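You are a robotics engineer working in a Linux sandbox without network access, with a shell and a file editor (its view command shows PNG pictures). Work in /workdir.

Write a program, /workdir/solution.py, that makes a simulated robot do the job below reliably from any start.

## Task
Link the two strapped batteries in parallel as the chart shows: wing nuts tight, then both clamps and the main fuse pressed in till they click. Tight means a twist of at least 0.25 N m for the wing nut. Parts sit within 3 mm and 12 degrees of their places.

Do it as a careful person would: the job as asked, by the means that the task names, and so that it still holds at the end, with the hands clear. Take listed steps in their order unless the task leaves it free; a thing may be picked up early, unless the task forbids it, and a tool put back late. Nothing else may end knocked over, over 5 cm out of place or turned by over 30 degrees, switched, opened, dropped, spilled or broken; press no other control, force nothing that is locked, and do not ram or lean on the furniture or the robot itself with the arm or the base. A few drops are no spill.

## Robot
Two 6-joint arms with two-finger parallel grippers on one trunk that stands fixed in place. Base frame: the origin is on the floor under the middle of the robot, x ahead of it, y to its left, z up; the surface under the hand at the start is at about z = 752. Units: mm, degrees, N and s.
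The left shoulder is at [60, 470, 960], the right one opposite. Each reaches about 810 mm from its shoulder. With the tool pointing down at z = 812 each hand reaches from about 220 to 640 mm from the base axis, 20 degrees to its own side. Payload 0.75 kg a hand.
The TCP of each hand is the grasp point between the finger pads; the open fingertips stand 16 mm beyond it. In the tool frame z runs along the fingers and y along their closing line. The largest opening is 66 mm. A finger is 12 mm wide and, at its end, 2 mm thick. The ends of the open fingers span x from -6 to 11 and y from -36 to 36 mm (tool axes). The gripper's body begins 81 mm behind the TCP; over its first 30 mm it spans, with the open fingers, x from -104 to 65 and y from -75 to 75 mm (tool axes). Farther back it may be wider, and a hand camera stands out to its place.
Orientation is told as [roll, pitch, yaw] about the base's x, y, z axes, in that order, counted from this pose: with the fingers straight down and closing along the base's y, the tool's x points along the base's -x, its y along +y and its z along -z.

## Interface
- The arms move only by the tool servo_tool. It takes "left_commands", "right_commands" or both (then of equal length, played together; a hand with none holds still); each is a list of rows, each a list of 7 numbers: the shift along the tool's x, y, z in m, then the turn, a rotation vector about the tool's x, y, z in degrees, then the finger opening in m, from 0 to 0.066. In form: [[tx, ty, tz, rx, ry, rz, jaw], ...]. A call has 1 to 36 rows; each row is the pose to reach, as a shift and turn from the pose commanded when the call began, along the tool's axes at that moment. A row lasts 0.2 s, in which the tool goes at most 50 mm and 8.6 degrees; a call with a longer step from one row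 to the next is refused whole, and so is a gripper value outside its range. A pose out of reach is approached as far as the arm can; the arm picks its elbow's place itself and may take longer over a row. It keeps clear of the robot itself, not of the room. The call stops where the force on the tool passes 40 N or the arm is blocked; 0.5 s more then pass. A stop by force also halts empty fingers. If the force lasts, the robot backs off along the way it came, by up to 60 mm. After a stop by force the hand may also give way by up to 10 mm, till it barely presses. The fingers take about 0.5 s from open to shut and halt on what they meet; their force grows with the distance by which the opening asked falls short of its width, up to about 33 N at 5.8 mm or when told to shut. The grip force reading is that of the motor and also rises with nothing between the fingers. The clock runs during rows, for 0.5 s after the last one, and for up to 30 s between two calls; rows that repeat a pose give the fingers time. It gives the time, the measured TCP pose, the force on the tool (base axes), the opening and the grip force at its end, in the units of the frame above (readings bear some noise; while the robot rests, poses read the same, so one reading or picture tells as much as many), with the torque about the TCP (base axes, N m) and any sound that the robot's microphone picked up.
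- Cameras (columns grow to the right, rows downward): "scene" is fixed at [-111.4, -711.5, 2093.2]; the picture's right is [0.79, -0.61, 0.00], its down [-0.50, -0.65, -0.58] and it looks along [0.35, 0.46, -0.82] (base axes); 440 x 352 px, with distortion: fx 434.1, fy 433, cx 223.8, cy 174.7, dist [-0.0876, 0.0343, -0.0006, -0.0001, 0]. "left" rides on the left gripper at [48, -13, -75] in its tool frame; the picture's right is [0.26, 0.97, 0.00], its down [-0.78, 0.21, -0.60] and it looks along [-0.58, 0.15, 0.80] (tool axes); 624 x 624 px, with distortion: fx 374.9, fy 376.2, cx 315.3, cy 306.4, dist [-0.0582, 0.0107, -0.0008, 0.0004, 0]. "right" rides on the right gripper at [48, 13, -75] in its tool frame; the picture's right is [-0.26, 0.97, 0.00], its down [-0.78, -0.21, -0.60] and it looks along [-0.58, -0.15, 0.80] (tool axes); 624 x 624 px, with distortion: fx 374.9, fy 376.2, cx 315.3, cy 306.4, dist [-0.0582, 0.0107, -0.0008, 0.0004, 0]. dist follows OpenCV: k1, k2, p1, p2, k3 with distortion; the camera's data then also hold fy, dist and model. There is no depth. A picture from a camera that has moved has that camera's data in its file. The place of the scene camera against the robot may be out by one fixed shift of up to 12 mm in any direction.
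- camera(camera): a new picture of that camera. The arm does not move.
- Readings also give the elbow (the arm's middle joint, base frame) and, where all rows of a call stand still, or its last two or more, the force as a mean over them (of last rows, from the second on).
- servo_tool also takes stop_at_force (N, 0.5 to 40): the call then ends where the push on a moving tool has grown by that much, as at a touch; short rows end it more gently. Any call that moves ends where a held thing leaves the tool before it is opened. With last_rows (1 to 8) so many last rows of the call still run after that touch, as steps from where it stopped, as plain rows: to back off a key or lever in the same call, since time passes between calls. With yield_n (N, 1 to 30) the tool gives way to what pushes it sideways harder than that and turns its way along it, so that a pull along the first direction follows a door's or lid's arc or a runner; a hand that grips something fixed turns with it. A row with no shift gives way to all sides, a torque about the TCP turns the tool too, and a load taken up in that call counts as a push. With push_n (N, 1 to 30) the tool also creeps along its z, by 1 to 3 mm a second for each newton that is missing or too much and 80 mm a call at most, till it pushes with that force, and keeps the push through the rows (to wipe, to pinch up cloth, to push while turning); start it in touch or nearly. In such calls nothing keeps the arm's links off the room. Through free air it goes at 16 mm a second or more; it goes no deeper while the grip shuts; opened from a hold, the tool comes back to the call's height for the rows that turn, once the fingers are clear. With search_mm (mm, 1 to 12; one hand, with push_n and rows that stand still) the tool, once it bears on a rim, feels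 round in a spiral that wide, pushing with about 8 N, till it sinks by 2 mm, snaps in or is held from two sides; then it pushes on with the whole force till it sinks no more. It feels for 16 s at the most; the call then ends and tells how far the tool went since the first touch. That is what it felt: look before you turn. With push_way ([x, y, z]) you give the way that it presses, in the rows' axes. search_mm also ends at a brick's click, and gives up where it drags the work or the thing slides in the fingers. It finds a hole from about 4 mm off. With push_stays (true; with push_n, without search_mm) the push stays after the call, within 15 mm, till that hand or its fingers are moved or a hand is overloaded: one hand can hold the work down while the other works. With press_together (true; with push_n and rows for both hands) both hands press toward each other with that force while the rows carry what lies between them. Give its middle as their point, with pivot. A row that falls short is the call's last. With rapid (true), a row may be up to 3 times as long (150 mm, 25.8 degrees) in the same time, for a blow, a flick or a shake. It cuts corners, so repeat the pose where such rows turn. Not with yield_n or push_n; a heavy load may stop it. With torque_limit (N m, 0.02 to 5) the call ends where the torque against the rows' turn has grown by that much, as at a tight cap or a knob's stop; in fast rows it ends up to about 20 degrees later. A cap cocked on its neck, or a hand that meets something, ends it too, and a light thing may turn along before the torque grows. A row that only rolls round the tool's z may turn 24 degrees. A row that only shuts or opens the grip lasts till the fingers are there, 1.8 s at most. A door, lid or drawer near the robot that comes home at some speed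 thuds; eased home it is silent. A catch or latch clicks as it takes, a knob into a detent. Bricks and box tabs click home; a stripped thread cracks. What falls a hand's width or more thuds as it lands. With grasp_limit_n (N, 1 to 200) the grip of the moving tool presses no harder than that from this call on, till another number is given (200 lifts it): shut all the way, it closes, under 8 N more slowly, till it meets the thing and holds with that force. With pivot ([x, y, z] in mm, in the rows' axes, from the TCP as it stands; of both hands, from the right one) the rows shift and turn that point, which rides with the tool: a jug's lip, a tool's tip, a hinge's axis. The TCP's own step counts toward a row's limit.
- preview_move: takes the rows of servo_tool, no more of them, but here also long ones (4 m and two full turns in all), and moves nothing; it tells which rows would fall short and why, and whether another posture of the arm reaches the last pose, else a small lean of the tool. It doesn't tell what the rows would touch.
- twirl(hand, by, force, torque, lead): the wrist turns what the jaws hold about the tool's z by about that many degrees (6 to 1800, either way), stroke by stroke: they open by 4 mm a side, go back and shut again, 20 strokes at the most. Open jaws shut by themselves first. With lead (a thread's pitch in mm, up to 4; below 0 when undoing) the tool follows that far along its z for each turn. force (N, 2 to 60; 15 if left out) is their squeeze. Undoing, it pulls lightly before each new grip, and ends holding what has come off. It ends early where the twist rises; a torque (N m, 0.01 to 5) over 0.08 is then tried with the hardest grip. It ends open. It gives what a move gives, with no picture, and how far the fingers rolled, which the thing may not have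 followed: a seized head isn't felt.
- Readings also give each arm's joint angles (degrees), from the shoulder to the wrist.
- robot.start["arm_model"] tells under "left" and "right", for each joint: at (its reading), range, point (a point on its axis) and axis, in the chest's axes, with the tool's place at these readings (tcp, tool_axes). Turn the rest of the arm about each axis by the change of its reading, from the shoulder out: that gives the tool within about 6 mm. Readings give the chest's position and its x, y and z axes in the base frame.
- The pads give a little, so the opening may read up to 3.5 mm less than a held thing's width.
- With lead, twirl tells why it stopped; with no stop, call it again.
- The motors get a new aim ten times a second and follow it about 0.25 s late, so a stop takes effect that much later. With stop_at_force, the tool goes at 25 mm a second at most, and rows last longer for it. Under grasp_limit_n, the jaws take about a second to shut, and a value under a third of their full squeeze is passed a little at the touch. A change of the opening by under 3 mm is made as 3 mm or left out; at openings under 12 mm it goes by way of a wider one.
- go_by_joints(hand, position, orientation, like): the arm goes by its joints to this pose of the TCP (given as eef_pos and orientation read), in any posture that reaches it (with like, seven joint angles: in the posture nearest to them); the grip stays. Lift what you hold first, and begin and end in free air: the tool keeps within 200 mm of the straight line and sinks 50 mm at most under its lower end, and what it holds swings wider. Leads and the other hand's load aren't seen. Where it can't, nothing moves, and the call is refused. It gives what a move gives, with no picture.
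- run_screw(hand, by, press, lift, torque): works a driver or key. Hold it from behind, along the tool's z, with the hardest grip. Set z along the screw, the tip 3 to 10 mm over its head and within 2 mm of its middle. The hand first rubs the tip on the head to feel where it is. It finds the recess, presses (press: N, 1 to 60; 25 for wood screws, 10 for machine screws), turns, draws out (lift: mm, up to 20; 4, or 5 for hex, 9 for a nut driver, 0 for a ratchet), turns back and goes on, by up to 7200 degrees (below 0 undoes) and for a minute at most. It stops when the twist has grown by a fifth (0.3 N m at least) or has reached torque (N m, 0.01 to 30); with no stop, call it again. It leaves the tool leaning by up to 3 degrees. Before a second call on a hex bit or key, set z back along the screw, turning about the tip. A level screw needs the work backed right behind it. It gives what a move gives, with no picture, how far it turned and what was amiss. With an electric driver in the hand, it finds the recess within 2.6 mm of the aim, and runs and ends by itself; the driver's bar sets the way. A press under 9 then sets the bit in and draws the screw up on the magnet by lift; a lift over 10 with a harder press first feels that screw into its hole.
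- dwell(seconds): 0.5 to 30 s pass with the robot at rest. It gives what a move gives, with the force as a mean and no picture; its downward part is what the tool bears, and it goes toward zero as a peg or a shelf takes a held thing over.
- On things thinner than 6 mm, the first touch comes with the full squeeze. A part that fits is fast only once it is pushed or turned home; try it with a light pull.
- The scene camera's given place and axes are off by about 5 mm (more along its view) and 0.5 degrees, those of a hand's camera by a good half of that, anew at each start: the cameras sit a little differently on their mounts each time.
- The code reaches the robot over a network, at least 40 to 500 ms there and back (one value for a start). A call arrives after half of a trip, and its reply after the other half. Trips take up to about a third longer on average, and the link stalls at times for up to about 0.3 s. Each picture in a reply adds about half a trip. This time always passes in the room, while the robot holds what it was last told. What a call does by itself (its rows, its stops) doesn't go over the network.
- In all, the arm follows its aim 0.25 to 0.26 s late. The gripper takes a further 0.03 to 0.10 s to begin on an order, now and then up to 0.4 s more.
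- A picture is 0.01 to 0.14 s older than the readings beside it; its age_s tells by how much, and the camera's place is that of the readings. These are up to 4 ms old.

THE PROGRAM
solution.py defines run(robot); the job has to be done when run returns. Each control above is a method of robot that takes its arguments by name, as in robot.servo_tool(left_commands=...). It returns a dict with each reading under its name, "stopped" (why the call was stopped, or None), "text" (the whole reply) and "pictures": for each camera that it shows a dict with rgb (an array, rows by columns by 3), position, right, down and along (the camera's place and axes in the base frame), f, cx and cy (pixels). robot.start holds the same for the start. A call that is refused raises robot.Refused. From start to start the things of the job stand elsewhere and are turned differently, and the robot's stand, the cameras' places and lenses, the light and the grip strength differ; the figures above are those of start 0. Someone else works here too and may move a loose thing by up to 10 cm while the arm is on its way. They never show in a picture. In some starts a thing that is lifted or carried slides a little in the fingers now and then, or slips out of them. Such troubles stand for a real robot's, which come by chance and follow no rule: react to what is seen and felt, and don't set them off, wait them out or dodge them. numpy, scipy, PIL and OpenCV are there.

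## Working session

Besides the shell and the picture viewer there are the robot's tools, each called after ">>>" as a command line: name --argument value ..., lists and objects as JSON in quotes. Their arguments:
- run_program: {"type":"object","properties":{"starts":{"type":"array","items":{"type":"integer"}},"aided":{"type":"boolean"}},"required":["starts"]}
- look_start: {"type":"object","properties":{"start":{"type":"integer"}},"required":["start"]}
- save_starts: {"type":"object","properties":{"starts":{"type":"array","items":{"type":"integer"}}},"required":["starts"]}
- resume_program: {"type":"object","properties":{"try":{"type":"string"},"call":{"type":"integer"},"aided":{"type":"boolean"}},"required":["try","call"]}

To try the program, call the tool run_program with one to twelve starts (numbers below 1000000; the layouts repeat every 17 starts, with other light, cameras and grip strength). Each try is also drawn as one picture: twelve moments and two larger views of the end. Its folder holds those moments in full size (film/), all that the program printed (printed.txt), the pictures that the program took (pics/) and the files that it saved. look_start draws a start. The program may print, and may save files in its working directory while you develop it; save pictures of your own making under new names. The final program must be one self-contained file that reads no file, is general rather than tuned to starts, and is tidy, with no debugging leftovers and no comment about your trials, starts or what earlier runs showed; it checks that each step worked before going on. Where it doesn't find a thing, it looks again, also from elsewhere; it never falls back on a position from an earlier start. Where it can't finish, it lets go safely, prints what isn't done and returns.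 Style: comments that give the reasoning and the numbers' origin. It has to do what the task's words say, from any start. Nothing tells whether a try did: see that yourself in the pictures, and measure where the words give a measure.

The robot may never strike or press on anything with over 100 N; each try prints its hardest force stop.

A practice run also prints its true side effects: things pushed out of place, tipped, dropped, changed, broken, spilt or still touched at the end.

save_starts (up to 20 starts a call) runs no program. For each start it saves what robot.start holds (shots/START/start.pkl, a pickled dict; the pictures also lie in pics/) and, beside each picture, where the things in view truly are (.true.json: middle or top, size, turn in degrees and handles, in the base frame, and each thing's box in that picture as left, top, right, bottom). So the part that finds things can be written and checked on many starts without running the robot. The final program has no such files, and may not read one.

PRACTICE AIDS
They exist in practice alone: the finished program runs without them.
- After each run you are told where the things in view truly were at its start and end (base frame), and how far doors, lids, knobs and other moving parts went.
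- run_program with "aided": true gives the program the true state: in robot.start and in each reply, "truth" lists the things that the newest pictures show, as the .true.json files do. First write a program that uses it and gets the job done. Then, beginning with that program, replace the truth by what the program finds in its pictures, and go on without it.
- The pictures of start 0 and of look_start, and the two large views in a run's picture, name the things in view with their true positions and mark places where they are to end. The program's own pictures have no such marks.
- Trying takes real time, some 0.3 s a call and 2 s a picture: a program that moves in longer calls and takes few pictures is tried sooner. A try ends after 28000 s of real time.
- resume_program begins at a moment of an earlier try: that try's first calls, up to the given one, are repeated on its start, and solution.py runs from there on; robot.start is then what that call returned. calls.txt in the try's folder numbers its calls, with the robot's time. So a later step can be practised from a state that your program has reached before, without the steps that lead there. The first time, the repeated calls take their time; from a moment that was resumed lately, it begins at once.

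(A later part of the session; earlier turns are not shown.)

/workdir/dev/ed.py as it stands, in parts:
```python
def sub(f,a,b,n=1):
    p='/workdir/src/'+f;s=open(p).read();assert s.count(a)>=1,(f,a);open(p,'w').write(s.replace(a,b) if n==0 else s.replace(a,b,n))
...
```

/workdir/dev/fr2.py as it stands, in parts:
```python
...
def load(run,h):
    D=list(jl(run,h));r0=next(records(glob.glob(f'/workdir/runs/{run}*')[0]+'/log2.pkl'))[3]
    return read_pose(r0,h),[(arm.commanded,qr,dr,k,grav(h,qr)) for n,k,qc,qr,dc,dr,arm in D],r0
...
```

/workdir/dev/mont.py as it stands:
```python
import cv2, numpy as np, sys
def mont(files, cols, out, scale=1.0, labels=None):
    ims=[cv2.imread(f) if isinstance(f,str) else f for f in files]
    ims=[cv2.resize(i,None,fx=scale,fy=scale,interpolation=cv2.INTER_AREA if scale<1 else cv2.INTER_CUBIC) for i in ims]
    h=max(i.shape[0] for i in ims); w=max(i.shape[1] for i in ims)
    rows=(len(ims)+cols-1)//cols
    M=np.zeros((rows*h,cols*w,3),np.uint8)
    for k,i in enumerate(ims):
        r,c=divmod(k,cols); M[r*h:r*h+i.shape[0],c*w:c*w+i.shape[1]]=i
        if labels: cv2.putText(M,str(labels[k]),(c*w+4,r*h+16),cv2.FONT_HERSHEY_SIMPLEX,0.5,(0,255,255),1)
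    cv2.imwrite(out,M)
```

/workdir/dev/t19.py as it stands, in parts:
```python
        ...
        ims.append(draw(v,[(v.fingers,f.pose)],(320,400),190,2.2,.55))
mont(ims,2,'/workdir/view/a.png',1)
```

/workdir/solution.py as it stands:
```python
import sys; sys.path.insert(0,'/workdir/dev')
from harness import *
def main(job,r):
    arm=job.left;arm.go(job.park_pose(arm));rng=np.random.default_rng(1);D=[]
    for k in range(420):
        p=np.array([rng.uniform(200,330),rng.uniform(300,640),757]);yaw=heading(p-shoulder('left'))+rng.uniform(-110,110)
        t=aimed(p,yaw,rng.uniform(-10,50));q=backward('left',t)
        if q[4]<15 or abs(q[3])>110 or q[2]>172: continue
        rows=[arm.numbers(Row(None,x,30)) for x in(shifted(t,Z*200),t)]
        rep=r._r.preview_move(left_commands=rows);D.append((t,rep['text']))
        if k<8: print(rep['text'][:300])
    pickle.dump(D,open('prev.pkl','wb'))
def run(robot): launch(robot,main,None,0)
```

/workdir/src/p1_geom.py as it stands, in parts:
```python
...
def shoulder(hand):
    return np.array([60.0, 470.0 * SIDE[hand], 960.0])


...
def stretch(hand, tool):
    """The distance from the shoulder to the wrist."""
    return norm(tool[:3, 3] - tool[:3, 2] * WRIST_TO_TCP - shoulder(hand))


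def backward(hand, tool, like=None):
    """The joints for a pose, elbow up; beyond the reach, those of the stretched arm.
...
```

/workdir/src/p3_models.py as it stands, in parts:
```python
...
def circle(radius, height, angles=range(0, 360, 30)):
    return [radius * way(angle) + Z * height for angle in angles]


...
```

```bash
cd /workdir; cat src/p3*.py src/p4*.py
```

```text
# ------------------------------------------------------------------ the things' shapes (mm)
# Sizes were measured from calibrated close-up pictures of the parts.

# The battery pair's frame: between the four studs, level with the washers' tops; the + end is at -x.
STUD_X, POST_X, TERMINAL_Y = 135.0, 75.0, 100.0
STUD_HEIGHT, POST_HEIGHT = 13.0, 17.0
TABLE_BELOW_WASHERS = 182.0


def plus_sign(long, half):
    arm = np.array([(long, -half), (long, half), (half, half)])
    return np.concatenate([arm @ turn(Z * -90 * k)[:2, :2] for k in range(4)])


def battery_shape():
    shape = Shape(4.0)
    plus = plus_sign(13.8, 3.3)
    for y in (TERMINAL_Y, -TERMINAL_Y):
        for end in (1, -1):
            stud, post = np.array([end * STUD_X, y, 0]), np.array([end * POST_X, y, 0])
            shape.rim(stud, Z, 10.72, YELLOW, wall=0, step=2.5)
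            shape.cone(stud, stud + Z * 11.8, 4.04, 4.04, UNYELLOW, step=2.5)
            shape.cone(post, post + Z * 16, 7.9, 7.9, HIDDEN).rim(post + Z * 16, Z, 7.9, LIGHT, LIGHT, step=2.5)
        shape.mark(rectangle(-141, -64.5, y - 15.2, y + 15.2, -0.25), RED, [0, 2])
        shape.mark(rectangle(-149.9, -55.5, y - 6, y + 6, -0.25), RED, [1, 3])
        shape.mark(np.c_[plus + [-STUD_X, y + 55], np.full(12, -1.7)], RED, step=3)
        shape.mark(rectangle(STUD_X - 3.45, STUD_X + 3.45, y + 41.1, y + 68.9, -1.7), LIGHT, step=3)
        shape.mark(rectangle(-12.5, 13.1, y - 70, y + 70, 11), BLUE, [1, 3], step=8)
    return shape


FINGER_TIP_Z = 16.0
FINGER_TIP_X = (0.0, 10.0)


def finger_shape(opening):
    """Both fingers in the tool's frame. Their inner faces lean, so that the tips meet first."""
    shape = Shape()
    far, near = (np.array([x, 0, FINGER_TIP_Z]) for x in FINGER_TIP_X)
    far_root, near_root = far + [-14.7, 4.0, -40], near + [8.0, 18.1, -40]
    wedge = np.array([far, near, far + 2.6 * (far_root - far), near + 1.5 * (near_root - near),
                      near + [9.2, 5.6, -56], far + [-38, 45, -104], near + [9, 45, -104], near + [9, 10, -104]])
    bulge = box((0, near[0] + 12), (6, 42), (-40, -85))
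    for mirror in ([1, 1, 1], [1, -1, 1]):
        def put(points):
            return (points + Y * opening / 2) * mirror
        for a, b, out in ((far, near, Z), (far, far_root, -X - Y), (near + 0.3 * Y, near_root, X + Y)):
            shape.line(put(a + 0.05 * (b - a)), put(b - 0.05 * (b - a)), out * mirror, DARK, step=2.0)
        shape.block(put(wedge), HIDDEN, HIDDEN).block(put(bulge), HIDDEN, HIDDEN)
    return shape


# A ring lug: under the ring's middle, with x toward the cable.
LUG_PLATE, SLEEVE_AXIS, SLEEVE_RADIUS, SLEEVE_X = 1.8, 5.8, 6.45, (24.3, 52.3)


def lug_shape(kind):
    start, end = (np.array([x, 0, SLEEVE_AXIS]) for x in SLEEVE_X)
    shape = Shape(2.0).rim(Z * LUG_PLATE, Z, 10.6, ANY, ANY, arc=(42, 318))
    shape.rim(Z * LUG_PLATE, Z, 4.65, ANY, ANY, wall=-1, step=1.5)
    shape.mark(rectangle(9, 19, -6.8, 6.8, LUG_PLATE), ANY, [0, 2])
    shape.cone(start - 5.3 * X, start, 6.0, 6.0, ANY).cone(start, end, SLEEVE_RADIUS, SLEEVE_RADIUS, kind)
    return shape.rim(start, -X, SLEEVE_RADIUS, kind, kind, step=1.5).rim(end, X, SLEEVE_RADIUS, kind, HIDDEN, step=1.5)


# A wing nut: under its hole, with x along the wings.
HUB_RADIUS, HUB_HEIGHT, WING_TIP, WING_TOP, WING_HALF = 8.5, 11.2, 18.9, 22.9, 1.9


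def nut_shape():
    top = Z * HUB_HEIGHT
    shape = Shape(1.5).cone(0 * Z, top, HUB_RADIUS, HUB_RADIUS, ANY).rim(top, Z, HUB_RADIUS, ANY, ANY)
    shape.rim(top, Z, 4.43, DARK, DARK, wall=-1, step=1.0).rim(0 * Z, -Z, HUB_RADIUS, ANY, HIDDEN)
    wing = ((5.3, HUB_HEIGHT), (12.0, WING_TOP), (WING_TIP, WING_TOP), (18.65, 11.55), (7.0, 1.3))
    for end in (1, -1):
        shape.block([(end * x, y, z) for x, z in wing for y in (-WING_HALF, WING_HALF)], ANY, ANY,
                    keep=lambda points: (points[:, 2] > HUB_HEIGHT + 0.4) | (abs(points[:, 0]) > HUB_RADIUS))
    return shape


# A push-on clamp: under its cap, with x toward the cable.
CAP_RADIUS, CAP_HEIGHT = 15.4, 24.0


def clamp_shape(kind):
    shoulder_z = Z * (CAP_HEIGHT - 2.3)
    shape = Shape(2.5).cone(0 * Z, shoulder_z, CAP_RADIUS, CAP_RADIUS, kind)
    shape.rim(shoulder_z, Z, CAP_RADIUS, kind, HIDDEN).rim(0 * Z, -Z, CAP_RADIUS, kind, HIDDEN)
    shape.cone((12, 0, 8.7), (44, 0, 8.7), 7.05, 7.05, HIDDEN).cone((18, 0, 8.7), (44, 0, 8.7), 7.05, 7.05, kind)
    sign = plus_sign(6.4, 1.53) if kind == RED else rectangle(-6.4, 6.4, -1.53, 1.53, 0)[:, :2]
    return shape.mark(np.c_[sign, np.full(len(sign), CAP_HEIGHT)], LIGHT, step=1.5)


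# The fuse: its middle, with x along it.
FUSE_RADIUS, FUSE_HALF, LABEL_HALF = 11.1, 29.0, 17.85


def fuse_shape():
    shape = Shape(2.5).cone(-X * LABEL_HALF, X * LABEL_HALF, 10.6, 10.6, YELLOW)
    for end in (X, -X):
        shape.cone(end * LABEL_HALF, end * FUSE_HALF, FUSE_RADIUS, FUSE_RADIUS, ANY)
        shape.rim(end * FUSE_HALF, end, FUSE_RADIUS, ANY, ANY).band(end * LABEL_HALF, end, 10.7, YELLOW)
    return shape


# The fuse holder: the middle of its box's top, with y along the fuse and the feed cable toward -x.
HOLDER_HEIGHT, CLIP_FLOOR, CLIP_TOP, CLIP_Y = 22.0, 3.0, 19.5, (18.25, 29.45)


def holder_shape():
    shape = Shape(2.0).block(box((-29.7, 29.7), (-50.1, 50.1), (-HOLDER_HEIGHT - 1, 0)), DARK, HIDDEN, step=5)
    for end in (1, -1):
        ys = end * np.array(CLIP_Y)
        shape.rim((21, end * 42.5, 1.7), Z, 3.9, LIGHT, wall=0, step=1.5)
        for side in (1, -1):
            leaf = ((11.65, 0), (13.7, 0), (14.1, CLIP_TOP), (12.5, CLIP_TOP))
            shape.block([(side * x, y, z) for x, z in leaf for y in ys], RED, HIDDEN,
                        keep=lambda points: (abs(points[:, 0]) > 13) | (points[:, 2] > 10))
        shape.block(box((-7.15, 7.15), (end * 30.6, end * 32.7), (0, 16)), RED, HIDDEN)
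        shape.block(box((-11.65, 11.65), ys, (0, CLIP_FLOOR)), HIDDEN, HIDDEN)
    return shape


def circle(radius, height, angles=range(0, 360, 30)):
    return [radius * way(angle) + Z * height for angle in angles]


# What the search needs to know of a part: its colour, points of it that show this colour, points
# beside it that don't, its pose when it lies on the level z = 0, and the turn that leaves it alike.
# The fingers read its width when they hold it, and open wider by the play to take it.
Part = namedtuple("Part", "name shape colour inside outside rest period width play")

BATTERIES = battery_shape()
BATTERY_BODY = Shape().block(box((-165, 165), (-186, 186), (-TABLE_BELOW_WASHERS, -4)), HIDDEN, HIDDEN)
NUT = Part("wing nut", nut_shape(), DARK, [(0, 0, 10)], circle(23, 5, range(0, 360, 10)), pose(), 180, 37, 11)
FUSE = Part("fuse", fuse_shape(), YELLOW, [(0, 0, 0), (12, 0, 0), (-12, 0, 0)],
            [(26, 0, 4), (-26, 0, 4)], pose(Z * FUSE_RADIUS), 180, 21.5, 14)
HOLDER = Part("fuse holder", holder_shape(), DARK, [(0, 42, 0), (0, -42, 0), (-20, 0, 0)],
              [(0, 68, -HOLDER_HEIGHT), (0, -68, -HOLDER_HEIGHT)], pose(Z * HOLDER_HEIGHT), 180, 0, 0)
LUGS = {kind: Part(name + " lug", lug_shape(kind), kind, [(x, 0, SLEEVE_AXIS) for x in (30, 42, 54, 66)],
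                   circle(7.5, LUG_PLATE) + [(14, 0, LUG_PLATE)], pose(Z * 0.6), 360, 11.5, 18)
        for name, kind in (("red", RED), ("black", DARK))}
CLAMPS = {kind: Part(name + " clamp", clamp_shape(kind), kind, circle(11, 20, range(0, 360, 60)) + [(35, 0, 8.7)],
                     circle(30, 10, range(60, 301, 30)), pose(), 360, 31, 15)
          for name, kind in (("red", RED), ("black", DARK))}
# A nut that has fallen over lies on its hub's upper rim and on its wings' tips, which point to -y.
FALLEN = pose(Z * 12.8, turn(X * 119))
FALLEN_NUT = NUT._replace(name="fallen nut", inside=[(0, 0, 5)], outside=at(inv(FALLEN), circle(30, 0)),
                          rest=FALLEN, period=360)
# On the batteries' dark tops, a dark part is told by its bare metal or its white sign.
ON_DARK = {NUT.name: NUT._replace(colour=LIGHT, inside=circle(6.5, HUB_HEIGHT, (90, 270))),
           FALLEN_NUT.name: FALLEN_NUT._replace(colour=LIGHT),
           LUGS[DARK].name: LUGS[DARK]._replace(colour=LIGHT, inside=circle(7.5, LUG_PLATE, range(0, 360, 60)),
                                                outside=circle(16, 0, range(60, 301, 60)) + [(42, 0, SLEEVE_AXIS)]),
           CLAMPS[DARK].name: CLAMPS[DARK]._replace(colour=LIGHT, inside=[(0, 0, CAP_HEIGHT)],
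                                                    outside=circle(11, CAP_HEIGHT))}


def rested(part, frame):
    """The pose, turned so that the part lies as it does on a level."""
    return pose(frame[:3, 3], (levelled(frame) @ part.rest)[:3, :3])


# ------------------------------------------------------------------ calibration
# The motors read each joint with a fixed error (degrees at the wrist), and each hand camera sits a
# few mm off its given place. A Kalman filter learns both, with the batteries' pose, from every
# picture that shows the batteries or the fingers.

ARM_NOISE = spread(0.5, 0.5, 0.5, 0.12, 0.12, 0.12)     # what fixed errors leave unexplained
FINGER_NOISE = spread(0.2, 0.2, 0.3, 0.5, 0.5, 0.5)


def camera_pose(picture):
    axes = np.array([picture["right"], picture["down"], picture["along"]]).T
    return pose(picture["position"], Rotation.from_matrix(axes).as_matrix())


class Calibration:
    JOINTS = {"left": slice(0, 6), "right": slice(12, 18)}
    MOUNT = {"left": slice(6, 12), "right": slice(18, 24)}
    BANK = slice(24, 28)                                # x, y, z and yaw of the battery pair

    def __init__(self, mounts):
        self.given_mounts = mounts
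        # The task puts the batteries' tray at about z = 752; their washers are 170 mm higher.
        self.state = np.r_[np.zeros(24), 450.0, 0.0, 922.0, 0.0]
        arm = [0.6, 0.7, 0.9, 2.5, 2.5, 2.5, 3.0, 3.0, 3.5, 0.35, 0.35, 0.35]
        self.covariance = spread(*arm, *arm, 150, 150, 2, 5)

    def true_tool(self, hand, read, joints, state=None):
        errors = (self.state if state is None else state)[self.JOINTS[hand]]
        return forward(hand, joints + errors) @ inv(forward(hand, joints)) @ read

    def read_tool(self, hand, tool, like):
        """What the motors read when the tool truly has this pose."""
        joints = backward(hand, tool, like)
        return forward(hand, joints - self.state[self.JOINTS[hand]]) @ inv(forward(hand, joints)) @ tool

    def mount(self, hand, state=None):
        return nudged(self.given_mounts[hand], (self.state if state is None else state)[self.MOUNT[hand]])

    def bank(self, state=None):
        x, y, z, yaw = (self.state if state is None else state)[self.BANK]
        return upright((x, y, z), yaw)

    def _slope(self, model, state):
        frame = model(state)
        steps = 1e-3 * np.eye(len(state))
        return frame, np.array([change_to(frame, model(state + step)) for step in steps]).T / 1e-3

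    def expect(self, model):
        """The pose that model(state) gives, with its covariance."""
        frame, slope = self._slope(model, self.state)
        return frame, slope @ self.covariance @ slope.T

    def learn(self, model, match, noise):
        """Takes in a measured pose, unless it lies far outside what is known (6 sigma)."""
        weight = match.information @ inv(np.eye(6) + noise @ match.information)
        known, state = inv(self.covariance), self.state
        for _ in range(3):
            frame, slope = self._slope(model, state)
            total = known + slope.T @ weight @ slope
            miss = change_to(frame, match.pose)
            step = np.linalg.solve(total, slope.T @ weight @ miss + known @ (self.state - state))
            state, miss = state + step, miss - slope @ step
        surprise = miss @ weight @ miss + (state - self.state) @ known @ (state - self.state)
        if surprise < 36:
            self.state, self.covariance = state, inv(total)
        return surprise < 36


class View(Picture):
    """A hand camera's picture, placed in the base frame by the calibration."""

    def __init__(self, data, calibration, hand, joints, opening):
        super().__init__(data)
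        self.calibration, self.hand = calibration, hand
        self.read = camera_pose(data) @ inv(calibration.given_mounts[hand])
        self.joints = backward(hand, self.read, joints)
        self.fingers = finger_shape(opening)
        self._place()

    def _camera(self, state=None):
        return (self.calibration.true_tool(self.hand, self.read, self.joints, state)
                @ self.calibration.mount(self.hand, state))

    def _place(self):
        self.tool = self.calibration.true_tool(self.hand, self.read, self.joints)
        self.camera = self._camera()
        self.screens[:1] = [(self.fingers, inv(self.calibration.mount(self.hand)), 1.0)]

    def _finger_model(self, state):
        return inv(self.calibration.mount(self.hand, state))

    def finger_guesses(self):
        """Poses at which the fingers' outline seems to fit."""
        guess, covariance = self.calibration.expect(self._finger_model)
        bare = self.unscreened()
        return [bare.match(self.fingers, [shifted(guess, Z * depth)], 0.6 * covariance + FINGER_NOISE, 2).pose
                for depth in (-8, -4, 0, 4, 8)]

    def finger_match(self, guess):
        """The fingers' fit near a guess, and its worth. The cut-outs in them have edges too, which fit as
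        well 7 mm farther off; but only the true outline has the light room beside it."""
        bare = self.unscreened()
        found = bare.refine(self.fingers, guess, guess, 4 * FINGER_NOISE, 2.5)
        _, _, pixels, normals, _ = bare.outline(self.fingers, found.pose)
        u, v = np.clip(np.rint(pixels + 4 * normals), 0, self.size - 1).astype(int).T
        return found, found.share * (self.channels[v, u, 0] ** 2).sum() / max(len(u), 1)

    def unscreened(self):
        bare = copy(self)
        bare.screens = []
        return bare

    def learn_fingers(self, found):
        """Takes the camera's seat from the fingers' outline."""
        self.calibration.learn(self._finger_model, found, FINGER_NOISE)

    def _bank_model(self, state):
        return inv(self._camera(state)) @ self.calibration.bank(state)

    def bank_match(self):
        guess, covariance = self.calibration.expect(self._bank_model)
        return self.match(BATTERIES, [guess], covariance + 4 * carried(ARM_NOISE, guess[:3, 3]))

    def learn_bank(self, found=None):
        found = found or self.bank_match()
        learnt = (found.share > 0.65 and found.count > 20 and self.calibration.learn(
            self._bank_model, found, carried(ARM_NOISE, found.pose[:3, 3])))
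        self._place()
        return learnt

    def find(self, shape, guesses, covariance, keep=3):
        """Fits a shape near guesses in the base frame; the match's pose is in the base frame too."""
        back = inv(self.camera)
        found = self.match(shape, [back @ guess for guess in guesses], in_axes(covariance, back[:3, :3]), keep)
        return found._replace(pose=self.camera @ found.pose,
                              information=in_axes(found.information, self.camera[:3, :3]))

    def on_level(self, pixels, height):
        """Where the rays through these pixels meet a level plane."""
        rays = self.rays(pixels) @ self.camera[:3, :3].T
        return self.camera[:3, 3] + rays * (height - self.camera[2, 3]) / np.minimum(rays[:, 2:], -1e-3)

    def mask(self, colour, width=0):
        """The pixels of a colour, judged by hue or against their neighbours, not by the light's strength."""
        r, g, b = cv2.GaussianBlur(self.rgb.astype(np.float32), (0, 0), 1.0).transpose(2, 0, 1)
        if colour == RED:
            return (r > 1.55 * g + 8) & (g - b < 0.25 * (r - b))
        if colour == YELLOW:
            return (g > 1.4 * b + 8) & (r > 0.95 * g) & (r < 1.6 * g)
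        window = np.ones((int(width) | 1,) * 2, np.uint8)
        if colour == LIGHT:
            return g > 1.4 * cv2.morphologyEx(g, cv2.MORPH_OPEN, window) + 8
        return g < 0.6 * cv2.morphologyEx(g, cv2.MORPH_CLOSE, window)

    def plain(self, point, radius):
        """Whether the picture shows nothing but the bare ground round a point of it."""
        points = at(inv(self.camera), point + np.array([way(angle) * r for angle in range(0, 360, 10)
                                                        for r in np.arange(2, radius, 3)]))
        if not self.shows(points).all():
            return False
        u, v = np.rint(self.pixels(points)).astype(int).T
        green = self.rgb[v, u, 1]
        return np.percentile(green, 1) > 0.7 * np.median(green)

    def first_bank_match(self):
        """Finds the batteries anywhere in the picture. A brass washer on a red plate is a + stud of
        either battery; the right choice explains the more edges."""
        red, yellow = self.mask(RED), self.mask(YELLOW)
        count, _, stats, centres = cv2.connectedComponentsWithStats(yellow.astype(np.uint8))
        back, bank = inv(self.camera), self.calibration.bank()
        best = Match(back @ bank, np.zeros((6, 6)), 0.0, 0.0)
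        for (left, top, width, height, area), centre in zip(stats[1:], centres[1:]):
            around = np.s_[max(0, top - 8):top + height + 8, max(0, left - 8):left + width + 8]
            if area < 40 or red[around].mean() < 0.15:
                continue
            washer = self.on_level(centre, bank[2, 3])[0]
            ray = unit(at(back, washer))
            # Before calibration the camera may lean by 4 degrees, which misjudges the washer's distance.
            doubt = spread(1.5, 1.5, 1.5, 3.5, 3.5, 3.5)
            doubt[:3, :3] += 12.0 ** 2 * np.outer(ray, ray)
            for y in (TERMINAL_Y, -TERMINAL_Y):
                guess = back @ shifted(bank, washer - at(bank, (-STUD_X, y, 0)))
                found = self.match(BATTERIES, [guess], carried(doubt, guess[:3, 3] - at(back, washer)), 4)
                found = self.refine(BATTERIES, found.pose, found.pose, spread(9, 9, 9, 3, 3, 3), 6)
                if found.share * found.count > best.share * best.count:
                    best = found
        return best

    def scan(self, part, level, wanted):
        """Fits of a part that lies on a level, anywhere that wanted(points) allows; the best first."""
        back, step = inv(self.camera), 2
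        scale = self.focal[0] / max(self.camera[2, 3] - level, 120)          # px per mm, roughly
        mask = self.mask(part.colour, 75 * scale)
        rows, columns = np.nonzero(mask[::step, ::step])
        if not len(rows):
            return []
        anchor = at(part.rest, part.inside[0])
        seeds = self.on_level(step * np.c_[columns, rows], level + anchor[2])
        seeds = seeds[np.unique(np.rint(seeds / 2.5), axis=0, return_index=True)[1]]
        seeds = seeds[wanted(seeds) & self.shows(at(back, seeds), 10)]

        def coloured(points):
            u, v = np.moveaxis(np.clip(np.rint(self.pixels(at(back, points))), 0, self.size - 1).astype(int), -1, 0)
            return mask[v, u].sum(-1)

        def wrong_colours(frame, shifts):
            """A cable may well pass beside a part, so that counts for little."""
            beside = coloured(at(frame, part.outside) + shifts) / len(part.outside)
            return (len(part.inside) - coloured(at(frame, part.inside) + shifts)
                    + np.minimum(12 * beside, 1.5) + 12 * np.maximum(beside - 0.4, 0))

        # The outline changes little within 100 mm, so each such tile shares one.
        tiles, tries = np.floor(seeds[:, :2] / 100), []
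        for tile in np.unique(tiles, axis=0):
            places = seeds[(tiles == tile).all(1)]
            middle = places[norm(places - places.mean(0), axis=1).argmin()]
            shifts = (places - middle)[:, None]
            for yaw in range(0, part.period, 12):
                frame = upright(middle - turn(Z * yaw) @ anchor, yaw) @ part.rest
                wrong = wrong_colours(frame, shifts)
                likely = np.flatnonzero(wrong < 5)
                _, points, _, normals, kinds = self.outline(part.shape, back @ frame) if len(likely) else [[]] * 5
                if len(points) > 15:
                    some = np.linspace(0, len(points) - 1, 60).astype(int)
                    pixels = self.pixels(at(back, at(frame, points[some]) + shifts[likely]))
                    merits = self.merit(pixels, normals[some], kinds[some], max(1.5, round(scale))) - 0.15 * wrong[likely]
                    tries += [(merits[k], shifted(frame, shifts[likely[k], 0])) for k in np.argsort(-merits)[:6]]
        spots = []                       # the ten likeliest, each with up to four different turns
        for _, frame in sorted(tries, key=lambda one: -one[0]):
            spot = next((spot for spot in spots if norm(frame[:3, 3] - spot[0][:3, 3]) < 14), None)
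            if spot is None:
                spots += [[frame]] * (len(spots) < 10)
            elif len(spot) < 4 and all(norm(change_to(frame, other) / [4, 4, 4, 20, 20, 20]) > 1 for other in spot):
                spot.append(frame)
        fits = [self.find(part.shape, spot, spread(2, 2, 2.5, 2, 2, 7), 1) for spot in spots]
        fits = [fit._replace(share=fit.share - 0.1 * wrong_colours(fit.pose, 0)) for fit in fits if fit.count > 30]
        return sorted(fits, key=lambda fit: -fit.share)
```

```bash
cd /workdir; cat dev/e30.py; cat dev/lib.py | head -40; cat dev/ed.py; cat dev/use.sh; python - <<'E'
import pickle,collections
d=pickle.load(open('runs/049_start24/prev.pkl','rb'))
print(len(d)); 
import re
c=collections.Counter(re.sub(r'[-\d.]+','#',t) for _,t in d)
for k,v in c.most_common(): print(v,k[:300])
E
```

```text
def main(job,r):
    arm=job.left;arm.go(job.park_pose(arm));rng=np.random.default_rng(1);D=[]
    for k in range(420):
        p=np.array([rng.uniform(200,330),rng.uniform(300,640),757]);yaw=heading(p-shoulder('left'))+rng.uniform(-110,110)
        t=aimed(p,yaw,rng.uniform(-10,50));q=backward('left',t)
        if q[4]<15 or abs(q[3])>110 or q[2]>172: continue
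        rows=[arm.numbers(Row(None,x,30)) for x in(shifted(t,Z*200),t)]
        rep=r._r.preview_move(left_commands=rows);D.append((t,rep['text']))
        if k<8: print(rep['text'][:300])
    pickle.dump(D,open('prev.pkl','wb'))
import sys,pickle,glob,json,os
sys.path.insert(0,'/workdir/dev')
for _f in sorted(glob.glob('/workdir/src/p[0-9]*.py'),key=lambda f:int(os.path.basename(f)[1:].split('_')[0])): exec(compile(open(_f).read(),_f,'exec'))
from mont import mont
np.set_printoptions(linewidth=200,suppress=True,precision=2)
CAM=dict(f=374.9,fy=376.2,cx=315.3,cy=306.4,dist=[-0.0582,0.0107,-0.0008,0.0004,0])
def mkpic(bgr): return Picture({**CAM,'rgb':bgr[...,::-1]})
def draw(pic,items,centre=None,half=80,scale=3,gamma=.75):
    im=(255*(pic.rgb[...,::-1]/255.)**gamma).astype(np.uint8)
    if centre is None: c=np.array([312,312]);half=312
    else: c=np.round(centre).astype(int)
    o=c-half;M=np.array([[scale,0,-o[0]*scale],[0,scale,-o[1]*scale]],float);n=int(2*half*scale)
    im=cv2.warpAffine(im,M,(n,n),flags=cv2.INTER_CUBIC if scale>1 else cv2.INTER_AREA)
    for sh,fr in items:
        _,_,px,nm,kd=pic.outline(sh,fr)
        if not len(px): continue
        off,w=pic.edges(px,nm,kd,2)
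        for p,a,b in zip(px,off,w): cv2.circle(im,tuple(np.round((p-o)*scale*16).astype(int)),16 if scale>1.5 else 8,(0,255,0) if abs(a)<1 and b>.2 else (255,0,255),-1,cv2.LINE_AA,4)
    return cv2.rotate(im,cv2.ROTATE_180)
def fit_geometry(build,g0,views,prior,reaches=(8,5,3,2,2),gs=None,verbose=True):
    """views: list of [pic, frame(shape->cam)]; prior: per-view 6 sigmas; fits dict g and frames"""
    keys=list(g0);g=np.array([g0[k] for k in keys],float);G0=g.copy();F0=[v[1].copy() for v in views];n=len(g)
    gs=np.array([(gs or {}).get(k,5.) for k in keys])
    for reach in reaches:
        sh=build(dict(zip(keys,g)));alt=[]
        for k in range(n):
            for e in(1e-3,-1e-3):
                s2=build(dict(zip(keys,g+e*np.eye(n)[k])))
                if len(s2.samples(np.ones(3)*99)[0])==len(sh.samples(np.ones(3)*99)[0]): break
            alt.append((s2,e))
        rows=[]
        for pic,fr in views:
            idx,P,px,nm,kd=pic.outline(sh,fr)
            if len(idx)==0: rows.append((np.zeros((0,n)),np.zeros((0,6)),np.zeros(0),np.zeros(0)));continue
            off,w=pic.edges(px,nm,kd,reach);eye=inv(fr)[:3,3]
            Jg=np.array([((pic.pixels(at(fr,s2.samples(eye)[0][idx]))-px)*nm).sum(1)/e for s2,e in alt]).T.reshape(len(idx),n);Jg[abs(Jg)>50]=0
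            Jv=np.array([((pic.pixels(at(nudged(fr,1e-3*d),P))-px)*nm).sum(1)/1e-3 for d in np.eye(6)]).T
            rows.append((Jg,Jv,off,w))
        dx=np.zeros(n+6*len(views))
        for it in range(6):
def sub(f,a,b,n=1):
    p='/workdir/src/'+f;s=open(p).read();assert s.count(a)>=1,(f,a);open(p,'w').write(s.replace(a,b) if n==0 else s.replace(a,b,n))
def cut(f,a,b,new):
    p='/workdir/src/'+f;s=open(p).read();i=s.index(a);j=s.index(b,i) if b else len(s);open(p,'w').write(s[:i]+new+s[j:])
#!/bin/bash
# use.sh EXP [RUN CALL]
R=None; [ -n "$2" ] && R="'$(basename $(ls -d /workdir/runs/$2*))'"
cat > /workdir/solution.py <<F
import sys; sys.path.insert(0,'/workdir/dev')
from harness import *
$(cat /workdir/dev/$1.py)
def run(robot): launch(robot,main,$R,${3:-0})
F
279
180 every row is in reach
67 left hand would fall short: row # (row #: the arm would meet the robot's body; short by # mm and # degrees; no clear posture reaches the last pose from here; it does with the tool turned by [#, #, #] degrees about the base axes)
27 left hand would fall short: row # (row #: the arm would meet the robot's body; short by # mm and # degrees; no clear posture reaches the last pose from here)
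3 left hand would fall short: row # (row #: joint # at its end (# is at the shoulder); short by # mm and # degrees; another posture of the arm reaches the last pose)
1 left hand would fall short: row # (row #: the arm would meet the robot's body; short by # mm and # degrees; another posture of the arm reaches the last pose)
1 left hand would fall short: row # (row #: joint # at its end (# is at the shoulder); short by # mm and # degrees; no clear posture reaches the last pose from here; it does with the tool turned by [#, #, #] degrees about the base axes)
```

```bash
cd /workdir; cat > dev/t22.py <<'E'
from lib import *
d=pickle.load(open('runs/049_start24/prev.pkl','rb'))
T=[t for t,x in d if 'joint' not in x];y=np.array(["body" in x for t,x in d if 'joint' not in x])
S=shoulder('left')
import itertools
def feat(t):
    P=at(t,BODY)-S
    return P
# try cylinder about shoulder axis / box faces
for name,f in dict(minx=lambda t:feat(t)[:,0].min(),minr=lambda t:norm(feat(t)[:,:2],axis=1).min(),
   wrist_r=lambda t:norm((at(t,-Z*200)-S)[:2]),wrist_x=lambda t:(at(t,-Z*200)-S)[0],j3=lambda t:-backward('left',t)[2],j2=lambda t:backward('left',t)[1],st=lambda t:stretch('left',t)).items():
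    v=np.array([f(t) for t in T]);th=np.sort(v);e=[((v<a)!=y).sum() for a in th];k=np.argmin(e);print(name,th[k].round(1),e[k],'max hit',v[y].max().round(1),'min free',v[~y].min().round(1))
import matplotlib;matplotlib.use('Agg');import matplotlib.pyplot as plt
f,a=plt.subplots(2,2,figsize=(12,10));a=a.ravel()
W=np.array([at(t,-Z*200)-S for t in T]);C=np.array([t[:3,3]-S for t in T])
a[0].scatter(W[:,0],W[:,1],c=y,cmap='bwr');a[0].set_title('wrist xy')
a[1].scatter(C[:,0],C[:,1],c=y,cmap='bwr');a[1].set_title('tcp xy')
a[2].scatter(norm(W[:,:2],axis=1),W[:,2],c=y,cmap='bwr');a[2].set_title('wrist r z')
B=np.array([at(t,(-115,0,-130))-S for t in T]);a[3].scatter(B[:,0],B[:,1],c=y,cmap='bwr');a[3].set_title('block xy')
plt.savefig('view/a.png',dpi=70)
E
python dev/t22.py
```

```text
minx 116.1 20 max hit 122.5 min free 87.1
minr 125.0 41 max hit 186.9 min free 125.0
wrist_r 212.9 52 max hit 301.9 min free 186.2
wrist_x 195.6 41 max hit 257.8 min free 122.6
j3 -151.6 54 max hit -130.0 min free -155.3
j2 13.1 69 max hit 32.8 min free 10.3
st 205.9 54 max hit 309.2 min free 187.4Traceback (most recent call last):
  File "/workdir/dev/t22.py", line 13, in <module>
    import matplotlib;matplotlib.use('Agg');import matplotlib.pyplot as plt
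    ^^^^^^^^^^^^^^^^^
ModuleNotFoundError: No module named 'matplotlib'
```

```bash
cd /workdir; cat > dev/t22.py <<'E'
from lib import *
import re
d=pickle.load(open('runs/049_start24/prev.pkl','rb'))
d=[(t,x) for t,x in d if 'joint' not in x]
T=[t for t,x in d];y=np.array(["body" in x for t,x in d])
S=shoulder('left')
PP=np.array([at(t,BODY)-S for t in T])
res=[]
for X_ in range(60,160,4):
  for Y_ in (40,60,80,100,110,120,140,200,400):
    for Z_ in (-150,-130,-110,-90,-60,-30,0,100):
      for rr in (0,):
        be=np.stack([PP[...,0]-X_,abs(PP[...,1])-Y_,PP[...,2]-Z_],-1)
        g=(norm(np.maximum(be,0),axis=-1)+np.minimum(be.max(-1),0)).min(1)
        th=np.sort(g);e=((g[None]<th[:,None])!=y).sum(1);k=e.argmin();res.append((e[k],X_,Y_,Z_,th[k].round(1),g[y].max().round(1),g[~y].min().round(1)))
for r in sorted(res)[:12]: print(r)
im=np.full((700,1400,3),255,np.uint8)
for P,b in zip(PP,y):
    p=P[P[:,0].argmin()]
    cv2.circle(im,(int(350-p[1]*1.5),int(650-p[0]*2.5)),4,(0,0,255) if b else (255,0,0),-1)
    cv2.circle(im,(int(750+p[0]*2.5),int(100-p[2]*2.5)),4,(0,0,255) if b else (255,0,0),-1)
cv2.imwrite('view/a.png',im)
E
python dev/t22.py
```

```text
(6, 112, 140, -130, 8.8, 19.3, 2.8)
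(7, 72, 120, -130, 45.2, 59.3, 34.7)
(7, 76, 120, -130, 41.4, 55.3, 31.3)
(7, 108, 140, -130, 12.3, 23.3, 2.8)
(7, 112, 140, -110, 5.0, 16.2, -6.7)
(7, 116, 140, -110, 1.3, 12.7, -6.7)
(7, 152, 200, -90, -35.0, -20.7, -44.1)
(8, 60, 120, -150, 61.6, 71.3, 54.8)
(8, 60, 120, -130, 56.6, 71.3, 45.5)
(8, 60, 140, -130, 54.7, 71.3, 44.1)
(8, 64, 120, -130, 52.8, 67.3, 41.8)
(8, 64, 140, -130, 50.8, 67.3, 40.3)
```

View /workdir/view/a.png

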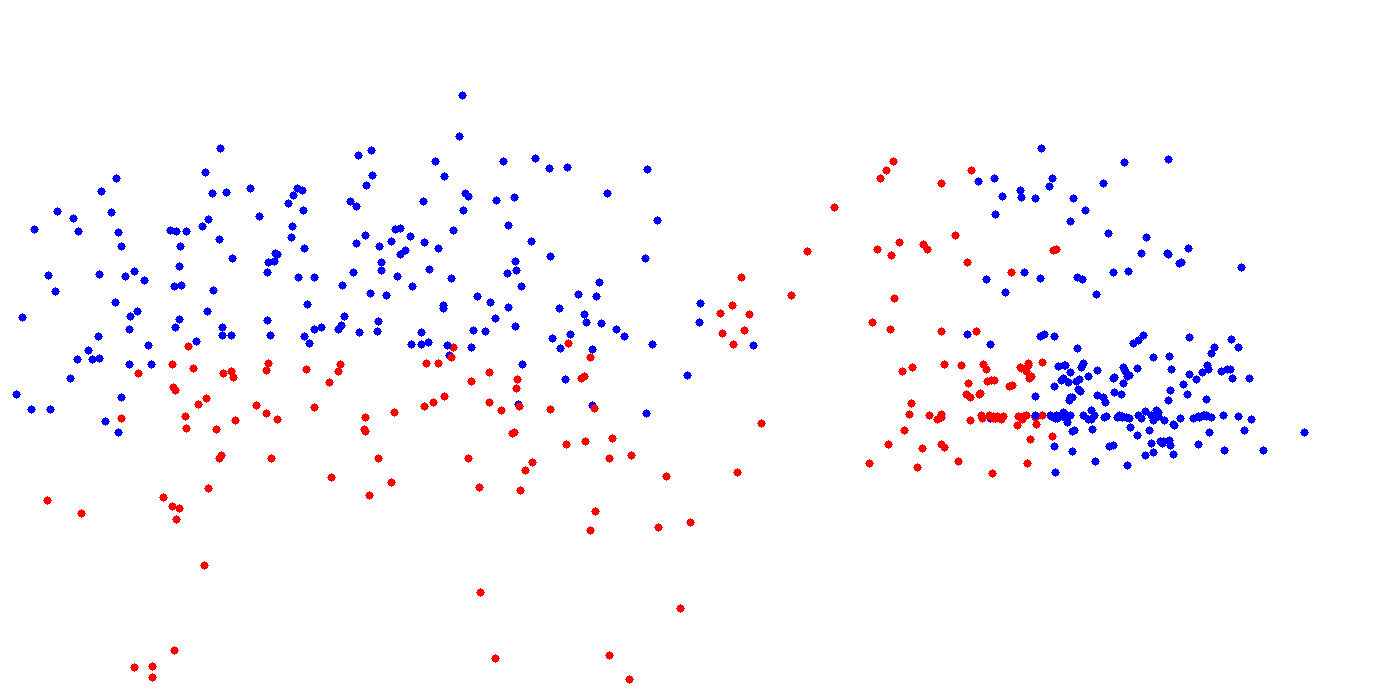

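```bash
cd /workdir; cat >> dev/t22.py <<'E'
def gap(boxes):
    b=np.array(boxes,float);be=np.maximum(b[:,0]-PP[:,:,None],PP[:,:,None]-b[:,1])
    return (norm(np.maximum(be,0),axis=-1)+np.minimum(be.max(-1),0)).min((1,2))
print()
for x1,y1,z1,x2,y2,z2 in ((122,145,-110,90,110,40),(122,145,-100,90,110,40),(122,145,-70,90,110,40),(122,145,-70,100,110,40),(122,150,-60,0,0,0),(122,150,0,0,0,0)):
    g=gap([[(-200,-y1,-400),(x1,y1,z1)],[(-200,-y2,-400),(x2,y2,z2)]])
    print(x1,y1,z1,x2,y2,z2,'hits with gap>0',np.sort(g[y])[::-1][:6].round(),'free with gap<0',np.sort(g[~y])[:10].round())
E
python dev/t22.py | tail -6; cat dev/t14.py; cat dev/layouts.py
```

```text
122 145 -110 90 110 40 hits with gap>0 [ 8.  7. -1. -1. -3. -4.] free with gap<0 [-10.  -8.  -5.  -4.  -4.  -3.  -3.  -3.  -3.  -1.]
122 145 -100 90 110 40 hits with gap>0 [ 5.  3. -1. -1. -4. -4.] free with gap<0 [-14.  -8.  -5.  -5.  -4.  -4.  -3.  -3.  -3.  -1.]
122 145 -70 90 110 40 hits with gap>0 [ 5.  3. -1. -1. -4. -4.] free with gap<0 [-14. -14.  -8.  -7.  -6.  -6.  -5.  -4.  -4.  -3.]
122 145 -70 100 110 40 hits with gap>0 [ 5.  3. -1. -1. -4. -4.] free with gap<0 [-14. -14.  -8.  -7.  -6.  -6.  -5.  -4.  -4.  -3.]
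122 150 -60 0 0 0 hits with gap>0 [ 1. -0. -1. -3. -4. -5.] free with gap<0 [-19. -14.  -8.  -8.  -7.  -6.  -5.  -5.  -5.  -4.]
122 150 0 0 0 0 hits with gap>0 [ 1. -1. -1. -3. -4. -5.] free with gap<0 [-24. -19.  -8.  -8.  -8.  -7.  -6.  -5.  -5.  -5.]
from harness import *
from layouts import things,fake
for s in range(17):
    j=fake(s);T=things(s);out=[]
    for name,arm,end in(('red ring lug',j.right,-1),('black ring lug',j.left,1)):
        goal=j.ring_goal(arm,end,LINK_SWING)
        for t in T:
            if t['name']==name:
                c=np.array(t['centre']);f=upright(np.r_[c[:2],j.table+.6]-20.5*way(t['yaw']),t['yaw'])
                h=j.lug_hold(arm,f,goal)
                if h.strain<1e9: out.append('%s %.2f tilt %d'%(name[:3],h.strain,angle_between(h.tool[:3,2],-Z)))
    for t in T:
        if t['name']=='wing nut':
            c=np.array(t['centre']);arm=j.left if c[1]>j.bank[1,3] else j.right
            f=upright(np.r_[c[:2],j.table],t['yaw'])
            out.append('N %.1f/%.1f/%.1f'%(j.nut_hold(arm,f,stud(arm,1)).strain,j.nut_hold(arm,f,stud(arm,-1)).strain,j.any_hold(arm,f).strain))
    print(s,' | '.join(out))
j=fake(0)
for yaw in range(0,360,30):
    f=upright((400,-300,j.table),yaw)@FALLEN
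    h=j.fallen_hold(j.right,f)
    print(yaw,round(h.strain,2),h.tool[:3,2],'world z',(f@h.tool)[:3,2],(f@h.tool)[:3,3]-f[:3,3])
print(rested(FALLEN_NUT,upright((400,-300,740),40)@FALLEN)-upright((400,-300,740),40)@FALLEN)
from lib import *
BANKS=pickle.load(open('/workdir/dev/banks.pkl','rb'))
def things(s):
    out=[]
    for f in glob.glob(f'/workdir/shots/{s}/pics/*.true.json'):
        t=json.load(open(f));t=t if isinstance(t,list) else t.get('things',t)
        for x in t:
            if not any(x['name']==y['name'] and norm(np.array(x['centre'])-y['centre'])<5 for y in out): out.append(x)
    return out
def fake(s):
    st=pickle.load(open(f'/workdir/shots/{s}/start.pkl','rb'))
    class R: start=st
    j=Job(R);j.rig.calibration.state[24:28]=BANKS[s];return j
if __name__=='__main__':
  for s in range(17):
    T=things(s);b=BANKS[s]
    def f(n): return ' '.join('(%d,%d,%d)'%(t['centre'][0],t['centre'][1],t.get('yaw',0)) for t in T if t['name']==n)
    print(s,'B(%d,%d)'%tuple(b[:2]),'RL',f('red ring lug'),'BL',f('black ring lug'),'N',f('wing nut'),'RC',f('red push-on clamp'),'BC',f('black push-on clamp'),'F',f('main fuse'))
  print({t['name'] for s in range(17) for t in things(s)})
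```

```bash
cd /workdir; for s in 8 11 15 18 21 22 23 24; do echo "-- $s"; grep -hE "^[0-9. ]*(wrench|shut|swung|gain|poke|sweep)| (wrench|shut|swung|gain|poke|sweep) " runs/048_start$s/out.txt | grep -v "^[0-9. ]* \. " | cut -c1-150 | head -24; done 2>/dev/null | head -130
```

```text
-- 8
[235 t323] poke poke 4.07 317.47 62.64
[235 t323] wrench [-19, 19] a 62.64 from -29.36 to -12.36
[240 t331] shut 37.8 [ 0.26 -0.24 -1.03  0.48  0.06 -0.08] [-3.9 -3.3  0.2] [0.15 0.05 0.05]
[241 t333] swung 37.0 [ 0.47 -0.01  0.56 -0.12 -0.01  0.43] [ 8.5  6.3 -0.1] [-0.11 -0.07  0.08]
[246 t338] gain 14.68
[293 t415] poke poke 7.06 1562.75 62.61
[293 t415] wrench [-19, 19] a 62.61 from -29.39 to -12.39
[299 t423] shut 37.8 [ 0.28 -1.24 -2.96  0.11  0.04  0.2 ] [-1.8  0.5  0.5] [-0.15 -0.15  0.07]
[300 t425] swung 36.8 [ 0.28 -0.66 -1.62 -0.16 -0.11  0.49] [ 5.7  2.9 -0.8] [-0.23  0.04  0.11]
[305 t430] gain 12.15
[316 t446] poke poke 6.78 1728.42 60.4
[316 t446] wrench [-19, 19] a 60.4 from -31.6 to -14.6
[320 t454] shut 0.0 [-1.65  1.01  2.64 -0.13  0.13  0.22] [-7.2 -2.8  0.7] [-0.09  0.07  0.03]
[321 t456] swung 0.0 [-0.06  0.69  3.2   0.46 -0.28  0.12] [7.8 4.  0.9] [-0.11  0.09  0.1 ]
[326 t460] gain 107.14
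[334 t474] poke poke 5.46 1801.37 60.5
[334 t474] wrench [-21, 21] a 60.5 from -31.5 to -14.5
[339 t482] shut 15.8 [-0.6  -1.13 -2.99 -0.24  0.71  0.02] [-16.3 -13.5   5.1] [-0.04  0.5   0.02]
[340 t484] swung 14.7 [-0.21 -1.48 -2.12 -0.3   0.41  0.26] [5.1 2.  1.7] [-0.05  0.16  0.11]
[345 t489] gain 127.36
[376 t540] poke poke -3.44 2242.45 88.94
[376 t540] wrench [-19, 19] a 88.94 from -19.0 to 11.0
[381 t547] shut 35.5 [ 0.11  0.27 -0.84  0.16 -0.04 -0.6 ] [-0.2  0.1  2. ] [-0.03 -0.06  0.15]
[382 t551] swung 35.9 [ 0.99  0.83 -1.28 -0.09 -0.32  0.93] [ 2.  -2.2 -2.9] [ 0.15 -0.06  0.75]
-- 11
[317 t496] sweep sweep 6.27 827.24 30.31
[317 t496] wrench [-27, 27] a 210.31 from 50.31 to 59
[322 t504] shut 10.8 [ 1.35 -5.69 -1.36 -0.94 -0.77 -0.3 ] [-3.8 -3.4  3.5] [-0.26  0.21  0.07]
[323 t507] swung 10.8 [ 1.85 -7.98 -0.91 -1.82  0.   -0.33] [-2.9 -2.3  3.9] [-0.52  0.23  0.18]
[328 t513] gain 33.98
[420 t667] sweep sweep -1.23 1689.05 26.1
[420 t667] wrench [-27, 27] a 206.1 from 46.1 to 59
[424 t674] shut 9.4 [ 2.02 -5.85 -0.85 -0.66  0.23 -0.42] [-0.6 -2.1  2.6] [-0.34  0.16 -0.13]
[425 t676] swung 10.1 [ 2.08 -8.82 -1.32 -1.71  0.35 -0.22] [-0.6 -1.8  1.1] [-0.72  0.27  0.08]
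[430 t683] gain 39.5
[448 t712] sweep sweep 1.57 1833.86 30.44
[448 t712] wrench [-27, 27] a 210.44 from 50.44 to 59
[453 t721] shut 10.1 [ 2.54 -6.53 -0.94 -0.8  -0.48 -0.63] [-1.7 -1.9  5.3] [-0.32  0.4  -0.08]
[454 t723] swung 10.1 [ 2.09 -9.05 -0.97 -1.78  0.11 -0.33] [ 0.5 -1.3 -0.3] [-0.58  0.25  0.15]
[459 t730] gain 36.18
[485 t771] poke poke 6.58 2033.31 86.01
[485 t771] wrench [-27, 27] a 86.01 from -27.0 to 3.0
[491 t780] shut 32.8 [-3.71  4.43 -0.49 -1.    0.93  0.77] [-3.5 -0.9  0.6] [0.07 0.06 0.08]
[492 t784] swung 33.5 [0.25 2.69 0.33 0.85 0.07 0.43] [-0.7 -2.2 -0.9] [0.68 0.05 0.71]
[497 t788] gain 24.14
[502 t795] poke poke 2.24 2035.55 112.39
[693 t1117] poke poke 5.34 867.39 71.19
[693 t1117] wrench [-27, 27] a 71.19 from -27.0 to -3.81
[699 t1126] shut 36.4 [-0.92 -0.5  -2.22  0.46 -0.24 -0.25] [-0.3 -1.2  3.6] [0.12 0.13 0.12]
-- 15
-- 18
[345 t609] poke poke -2.23 2146.15 89.32
[345 t609] wrench [-27, 27] a 89.32 from -27.0 to 3.0
[350 t618] shut 32.6 [-0.24 -0.48  0.01  0.77 -0.77 -0.14] [-1.1 -0.5  2.6] [0.09 0.03 0.17]
[351 t622] swung 34.4 [ 1.16  0.72  0.14  0.21 -0.33  0.24] [ 4.2  1.3 -3.4] [ 0.2  -0.03  0.67]
[356 t628] gain 23.03
[361 t637] poke poke -0.04 2146.11 112.3
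[598 t1093] poke poke 2.07 2142.06 86.9
[598 t1093] wrench [-27, 27] a 86.9 from -27.0 to 3.0
[603 t1105] shut 33.6 [-0.61  0.59 -0.54 -0.11 -1.22  0.36] [-0.2  1.2  3.1] [0.   0.09 0.23]
[604 t1109] swung 34.2 [ 0.79 -0.35 -1.01  0.07 -0.47  0.25] [ 1.7 -2.7 -4.2] [ 0.14 -0.25  0.72]
[609 t1115] gain 27.24
[614 t1123] poke poke -0.18 2141.88 113.97
-- 21
[269 t349] poke poke 0.98 20.16 125.8
[269 t349] wrench [-15, 15] a 125.8 from -5.0 to 25.0
[275 t357] shut 3.2 [-0.94  2.08  0.61  0.12 -0.01  0.17] [-4.3 -3.7  1.4] [-0.16  0.09  0.  ]
[276 t360] swung 4.8 [ 0.42 -1.78  1.51 -1.06 -0.52  0.67] [ 4.4  3.4 -1.4] [-0.45 -0.16  0.06]
[281 t365] gain 79.54
[299 t390] poke poke 0.47 136.16 141.34
[299 t390] wrench [-15, 15] a 141.34 from -5.0 to 25.0
[305 t398] shut 14.4 [-1.76  0.52 -3.97 -0.25  0.09  0.29] [14.   6.9 -0.3] [-0.06  0.    0.04]
[306 t402] swung 14.4 [-0.45 -1.66 -3.76 -0.68  0.17  0.37] [ 4.   2.4 -0.8] [-0.16 -0.19  0.05]
[311 t407] gain 47.78
[324 t425] poke poke 7.31 241.07 114.05
[324 t425] wrench [-15, 15] a 114.05 from -5.95 to 24.05
[330 t432] shut 3.2 [-0.48  1.96 -0.69  0.8  -0.3   0.55] [3.9 4.3 1.3] [ 0.02  0.01 -0.02]
[331 t436] swung 4.8 [ 1.09 -0.61  0.6  -1.22 -0.39  0.45] [ 3.9  2.3 -1.2] [-0.54 -0.12  0.01]
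[336 t441] gain 88.15
[341 t449] sweep sweep 7.73 248.8 29.92
[368 t488] poke poke 5.95 88.13 118.69
[368 t488] wrench [-15, 15] a 118.69 from -5.0 to 25.0
[374 t496] shut 3.2 [-0.74  1.45  1.27  0.28 -0.12  0.25] [-0.6  0.   2. ] [-0.14  0.19 -0.04]
[375 t500] swung 4.6 [ 0.92 -1.49  2.27 -0.99 -0.82  0.65] [6.1 4.4 1.9] [-0.45 -0.1   0.11]
[380 t504] gain 84.88
[385 t512] sweep sweep 3.08 91.21 26.64
[411 t550] poke poke 7.99 101.17 127.61
[411 t550] wrench [-15, 15] a 127.61 from -5.0 to 25.0
-- 22
[308 t419] poke poke 4.08 2120.71 62.49
[308 t419] wrench [-27, 27] a 62.49 from -29.51 to -12.51
[315 t427] shut 37.0 [ 0.39 -0.68 -0.67  0.19  0.12  0.19] [0.7 1.1 1. ] [-0.03 -0.09 -0.05]
[316 t430] swung 36.9 [ 0.25 -0.78 -1.87  0.05  0.09  0.26] [ 2.8  0.9 -0.7] [-0.02  0.07  0.25]
[321 t434] gain 17.78
[326 t440] poke poke 3.42 2124.13 83.69
-- 23
[303 t469] poke poke 3.07 2141.91 83.91
[303 t469] wrench [-27, 27] a 83.91 from -27.0 to 3.0
[309 t478] shut 34.7 [-0.55 -0.07 -1.38  0.41 -0.13 -0.12] [-1.7 -0.4  3.8] [-0.06 -0.02  0.25]
[310 t482] swung 35.5 [ 0.79  1.52 -1.12  0.25 -0.28  0.56] [ 3.3  1.5 -3.7] [0.24 0.1  0.43]
[315 t487] gain 19.19
[320 t494] poke poke -0.39 2141.52 102.71
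[519 t817] poke poke -4.7 684.67 69.77
[519 t817] wrench [-27, 27] a 69.77 from -27.0 to -5.23
[524 t824] shut 36.7 [-0.68 -0.58 -1.26 -0.07 -1.26 -0.57] [ 1.7 -1.2  2.5] [ 0.09  0.06 -0.07]
[525 t826] swung 36.7 [-0.36 -0.38 -1.36  0.12  0.14  0.25] [ 0.3 -2.3 -1. ] [0.08 0.11 0.09]
[530 t831] gain 16.65
[541 t848] poke poke 0.81 830.52 52.26
[541 t848] wrench [-27, 27] a 52.26 from -39.74 to -22.74
[546 t856] shut 37.9 [-0.09  0.54  0.07 -0.27 -1.59 -0.07] [-1.3  0.7  4.1] [0.12 0.08 0.06]
[547 t859] swung 35.0 [ 2.03 -1.38  3.79 -0.02 -0.39 -0.11] [10.1 -6.5 -1.8] [-0.1  -0.1   0.14]
[552 t864] gain -2.8
[562 t878] poke poke -5.58 854.59 73.53
[562 t878] wrench [-27, 27] a 73.53 from -27.0 to -1.47
[567 t885] shut 36.7 [-0.09 -0.99  0.4   0.09 -1.01 -0.1 ] [ 1.5 -1.5  2.5] [-0.1   0.12  0.06]
[568 t888] swung 36.7 [ 0.3  -0.66  0.51  0.59 -0.73 -0.44] [ 5.5 -4.9 -1.9] [ 0.27 -0.11  0.01]
[573 t892] gain 19.29
[650 t1015] poke poke -0.44 2108.29 86.51
[650 t1015] wrench [-27, 27] a 86.51 from -27.0 to 3.0
[655 t1023] shut 33.7 [ 0.69  0.53 -0.2   0.13 -0.21  0.01] [ 4.2 -2.7  0.5] [-0.09  0.04  0.06]
-- 24
```

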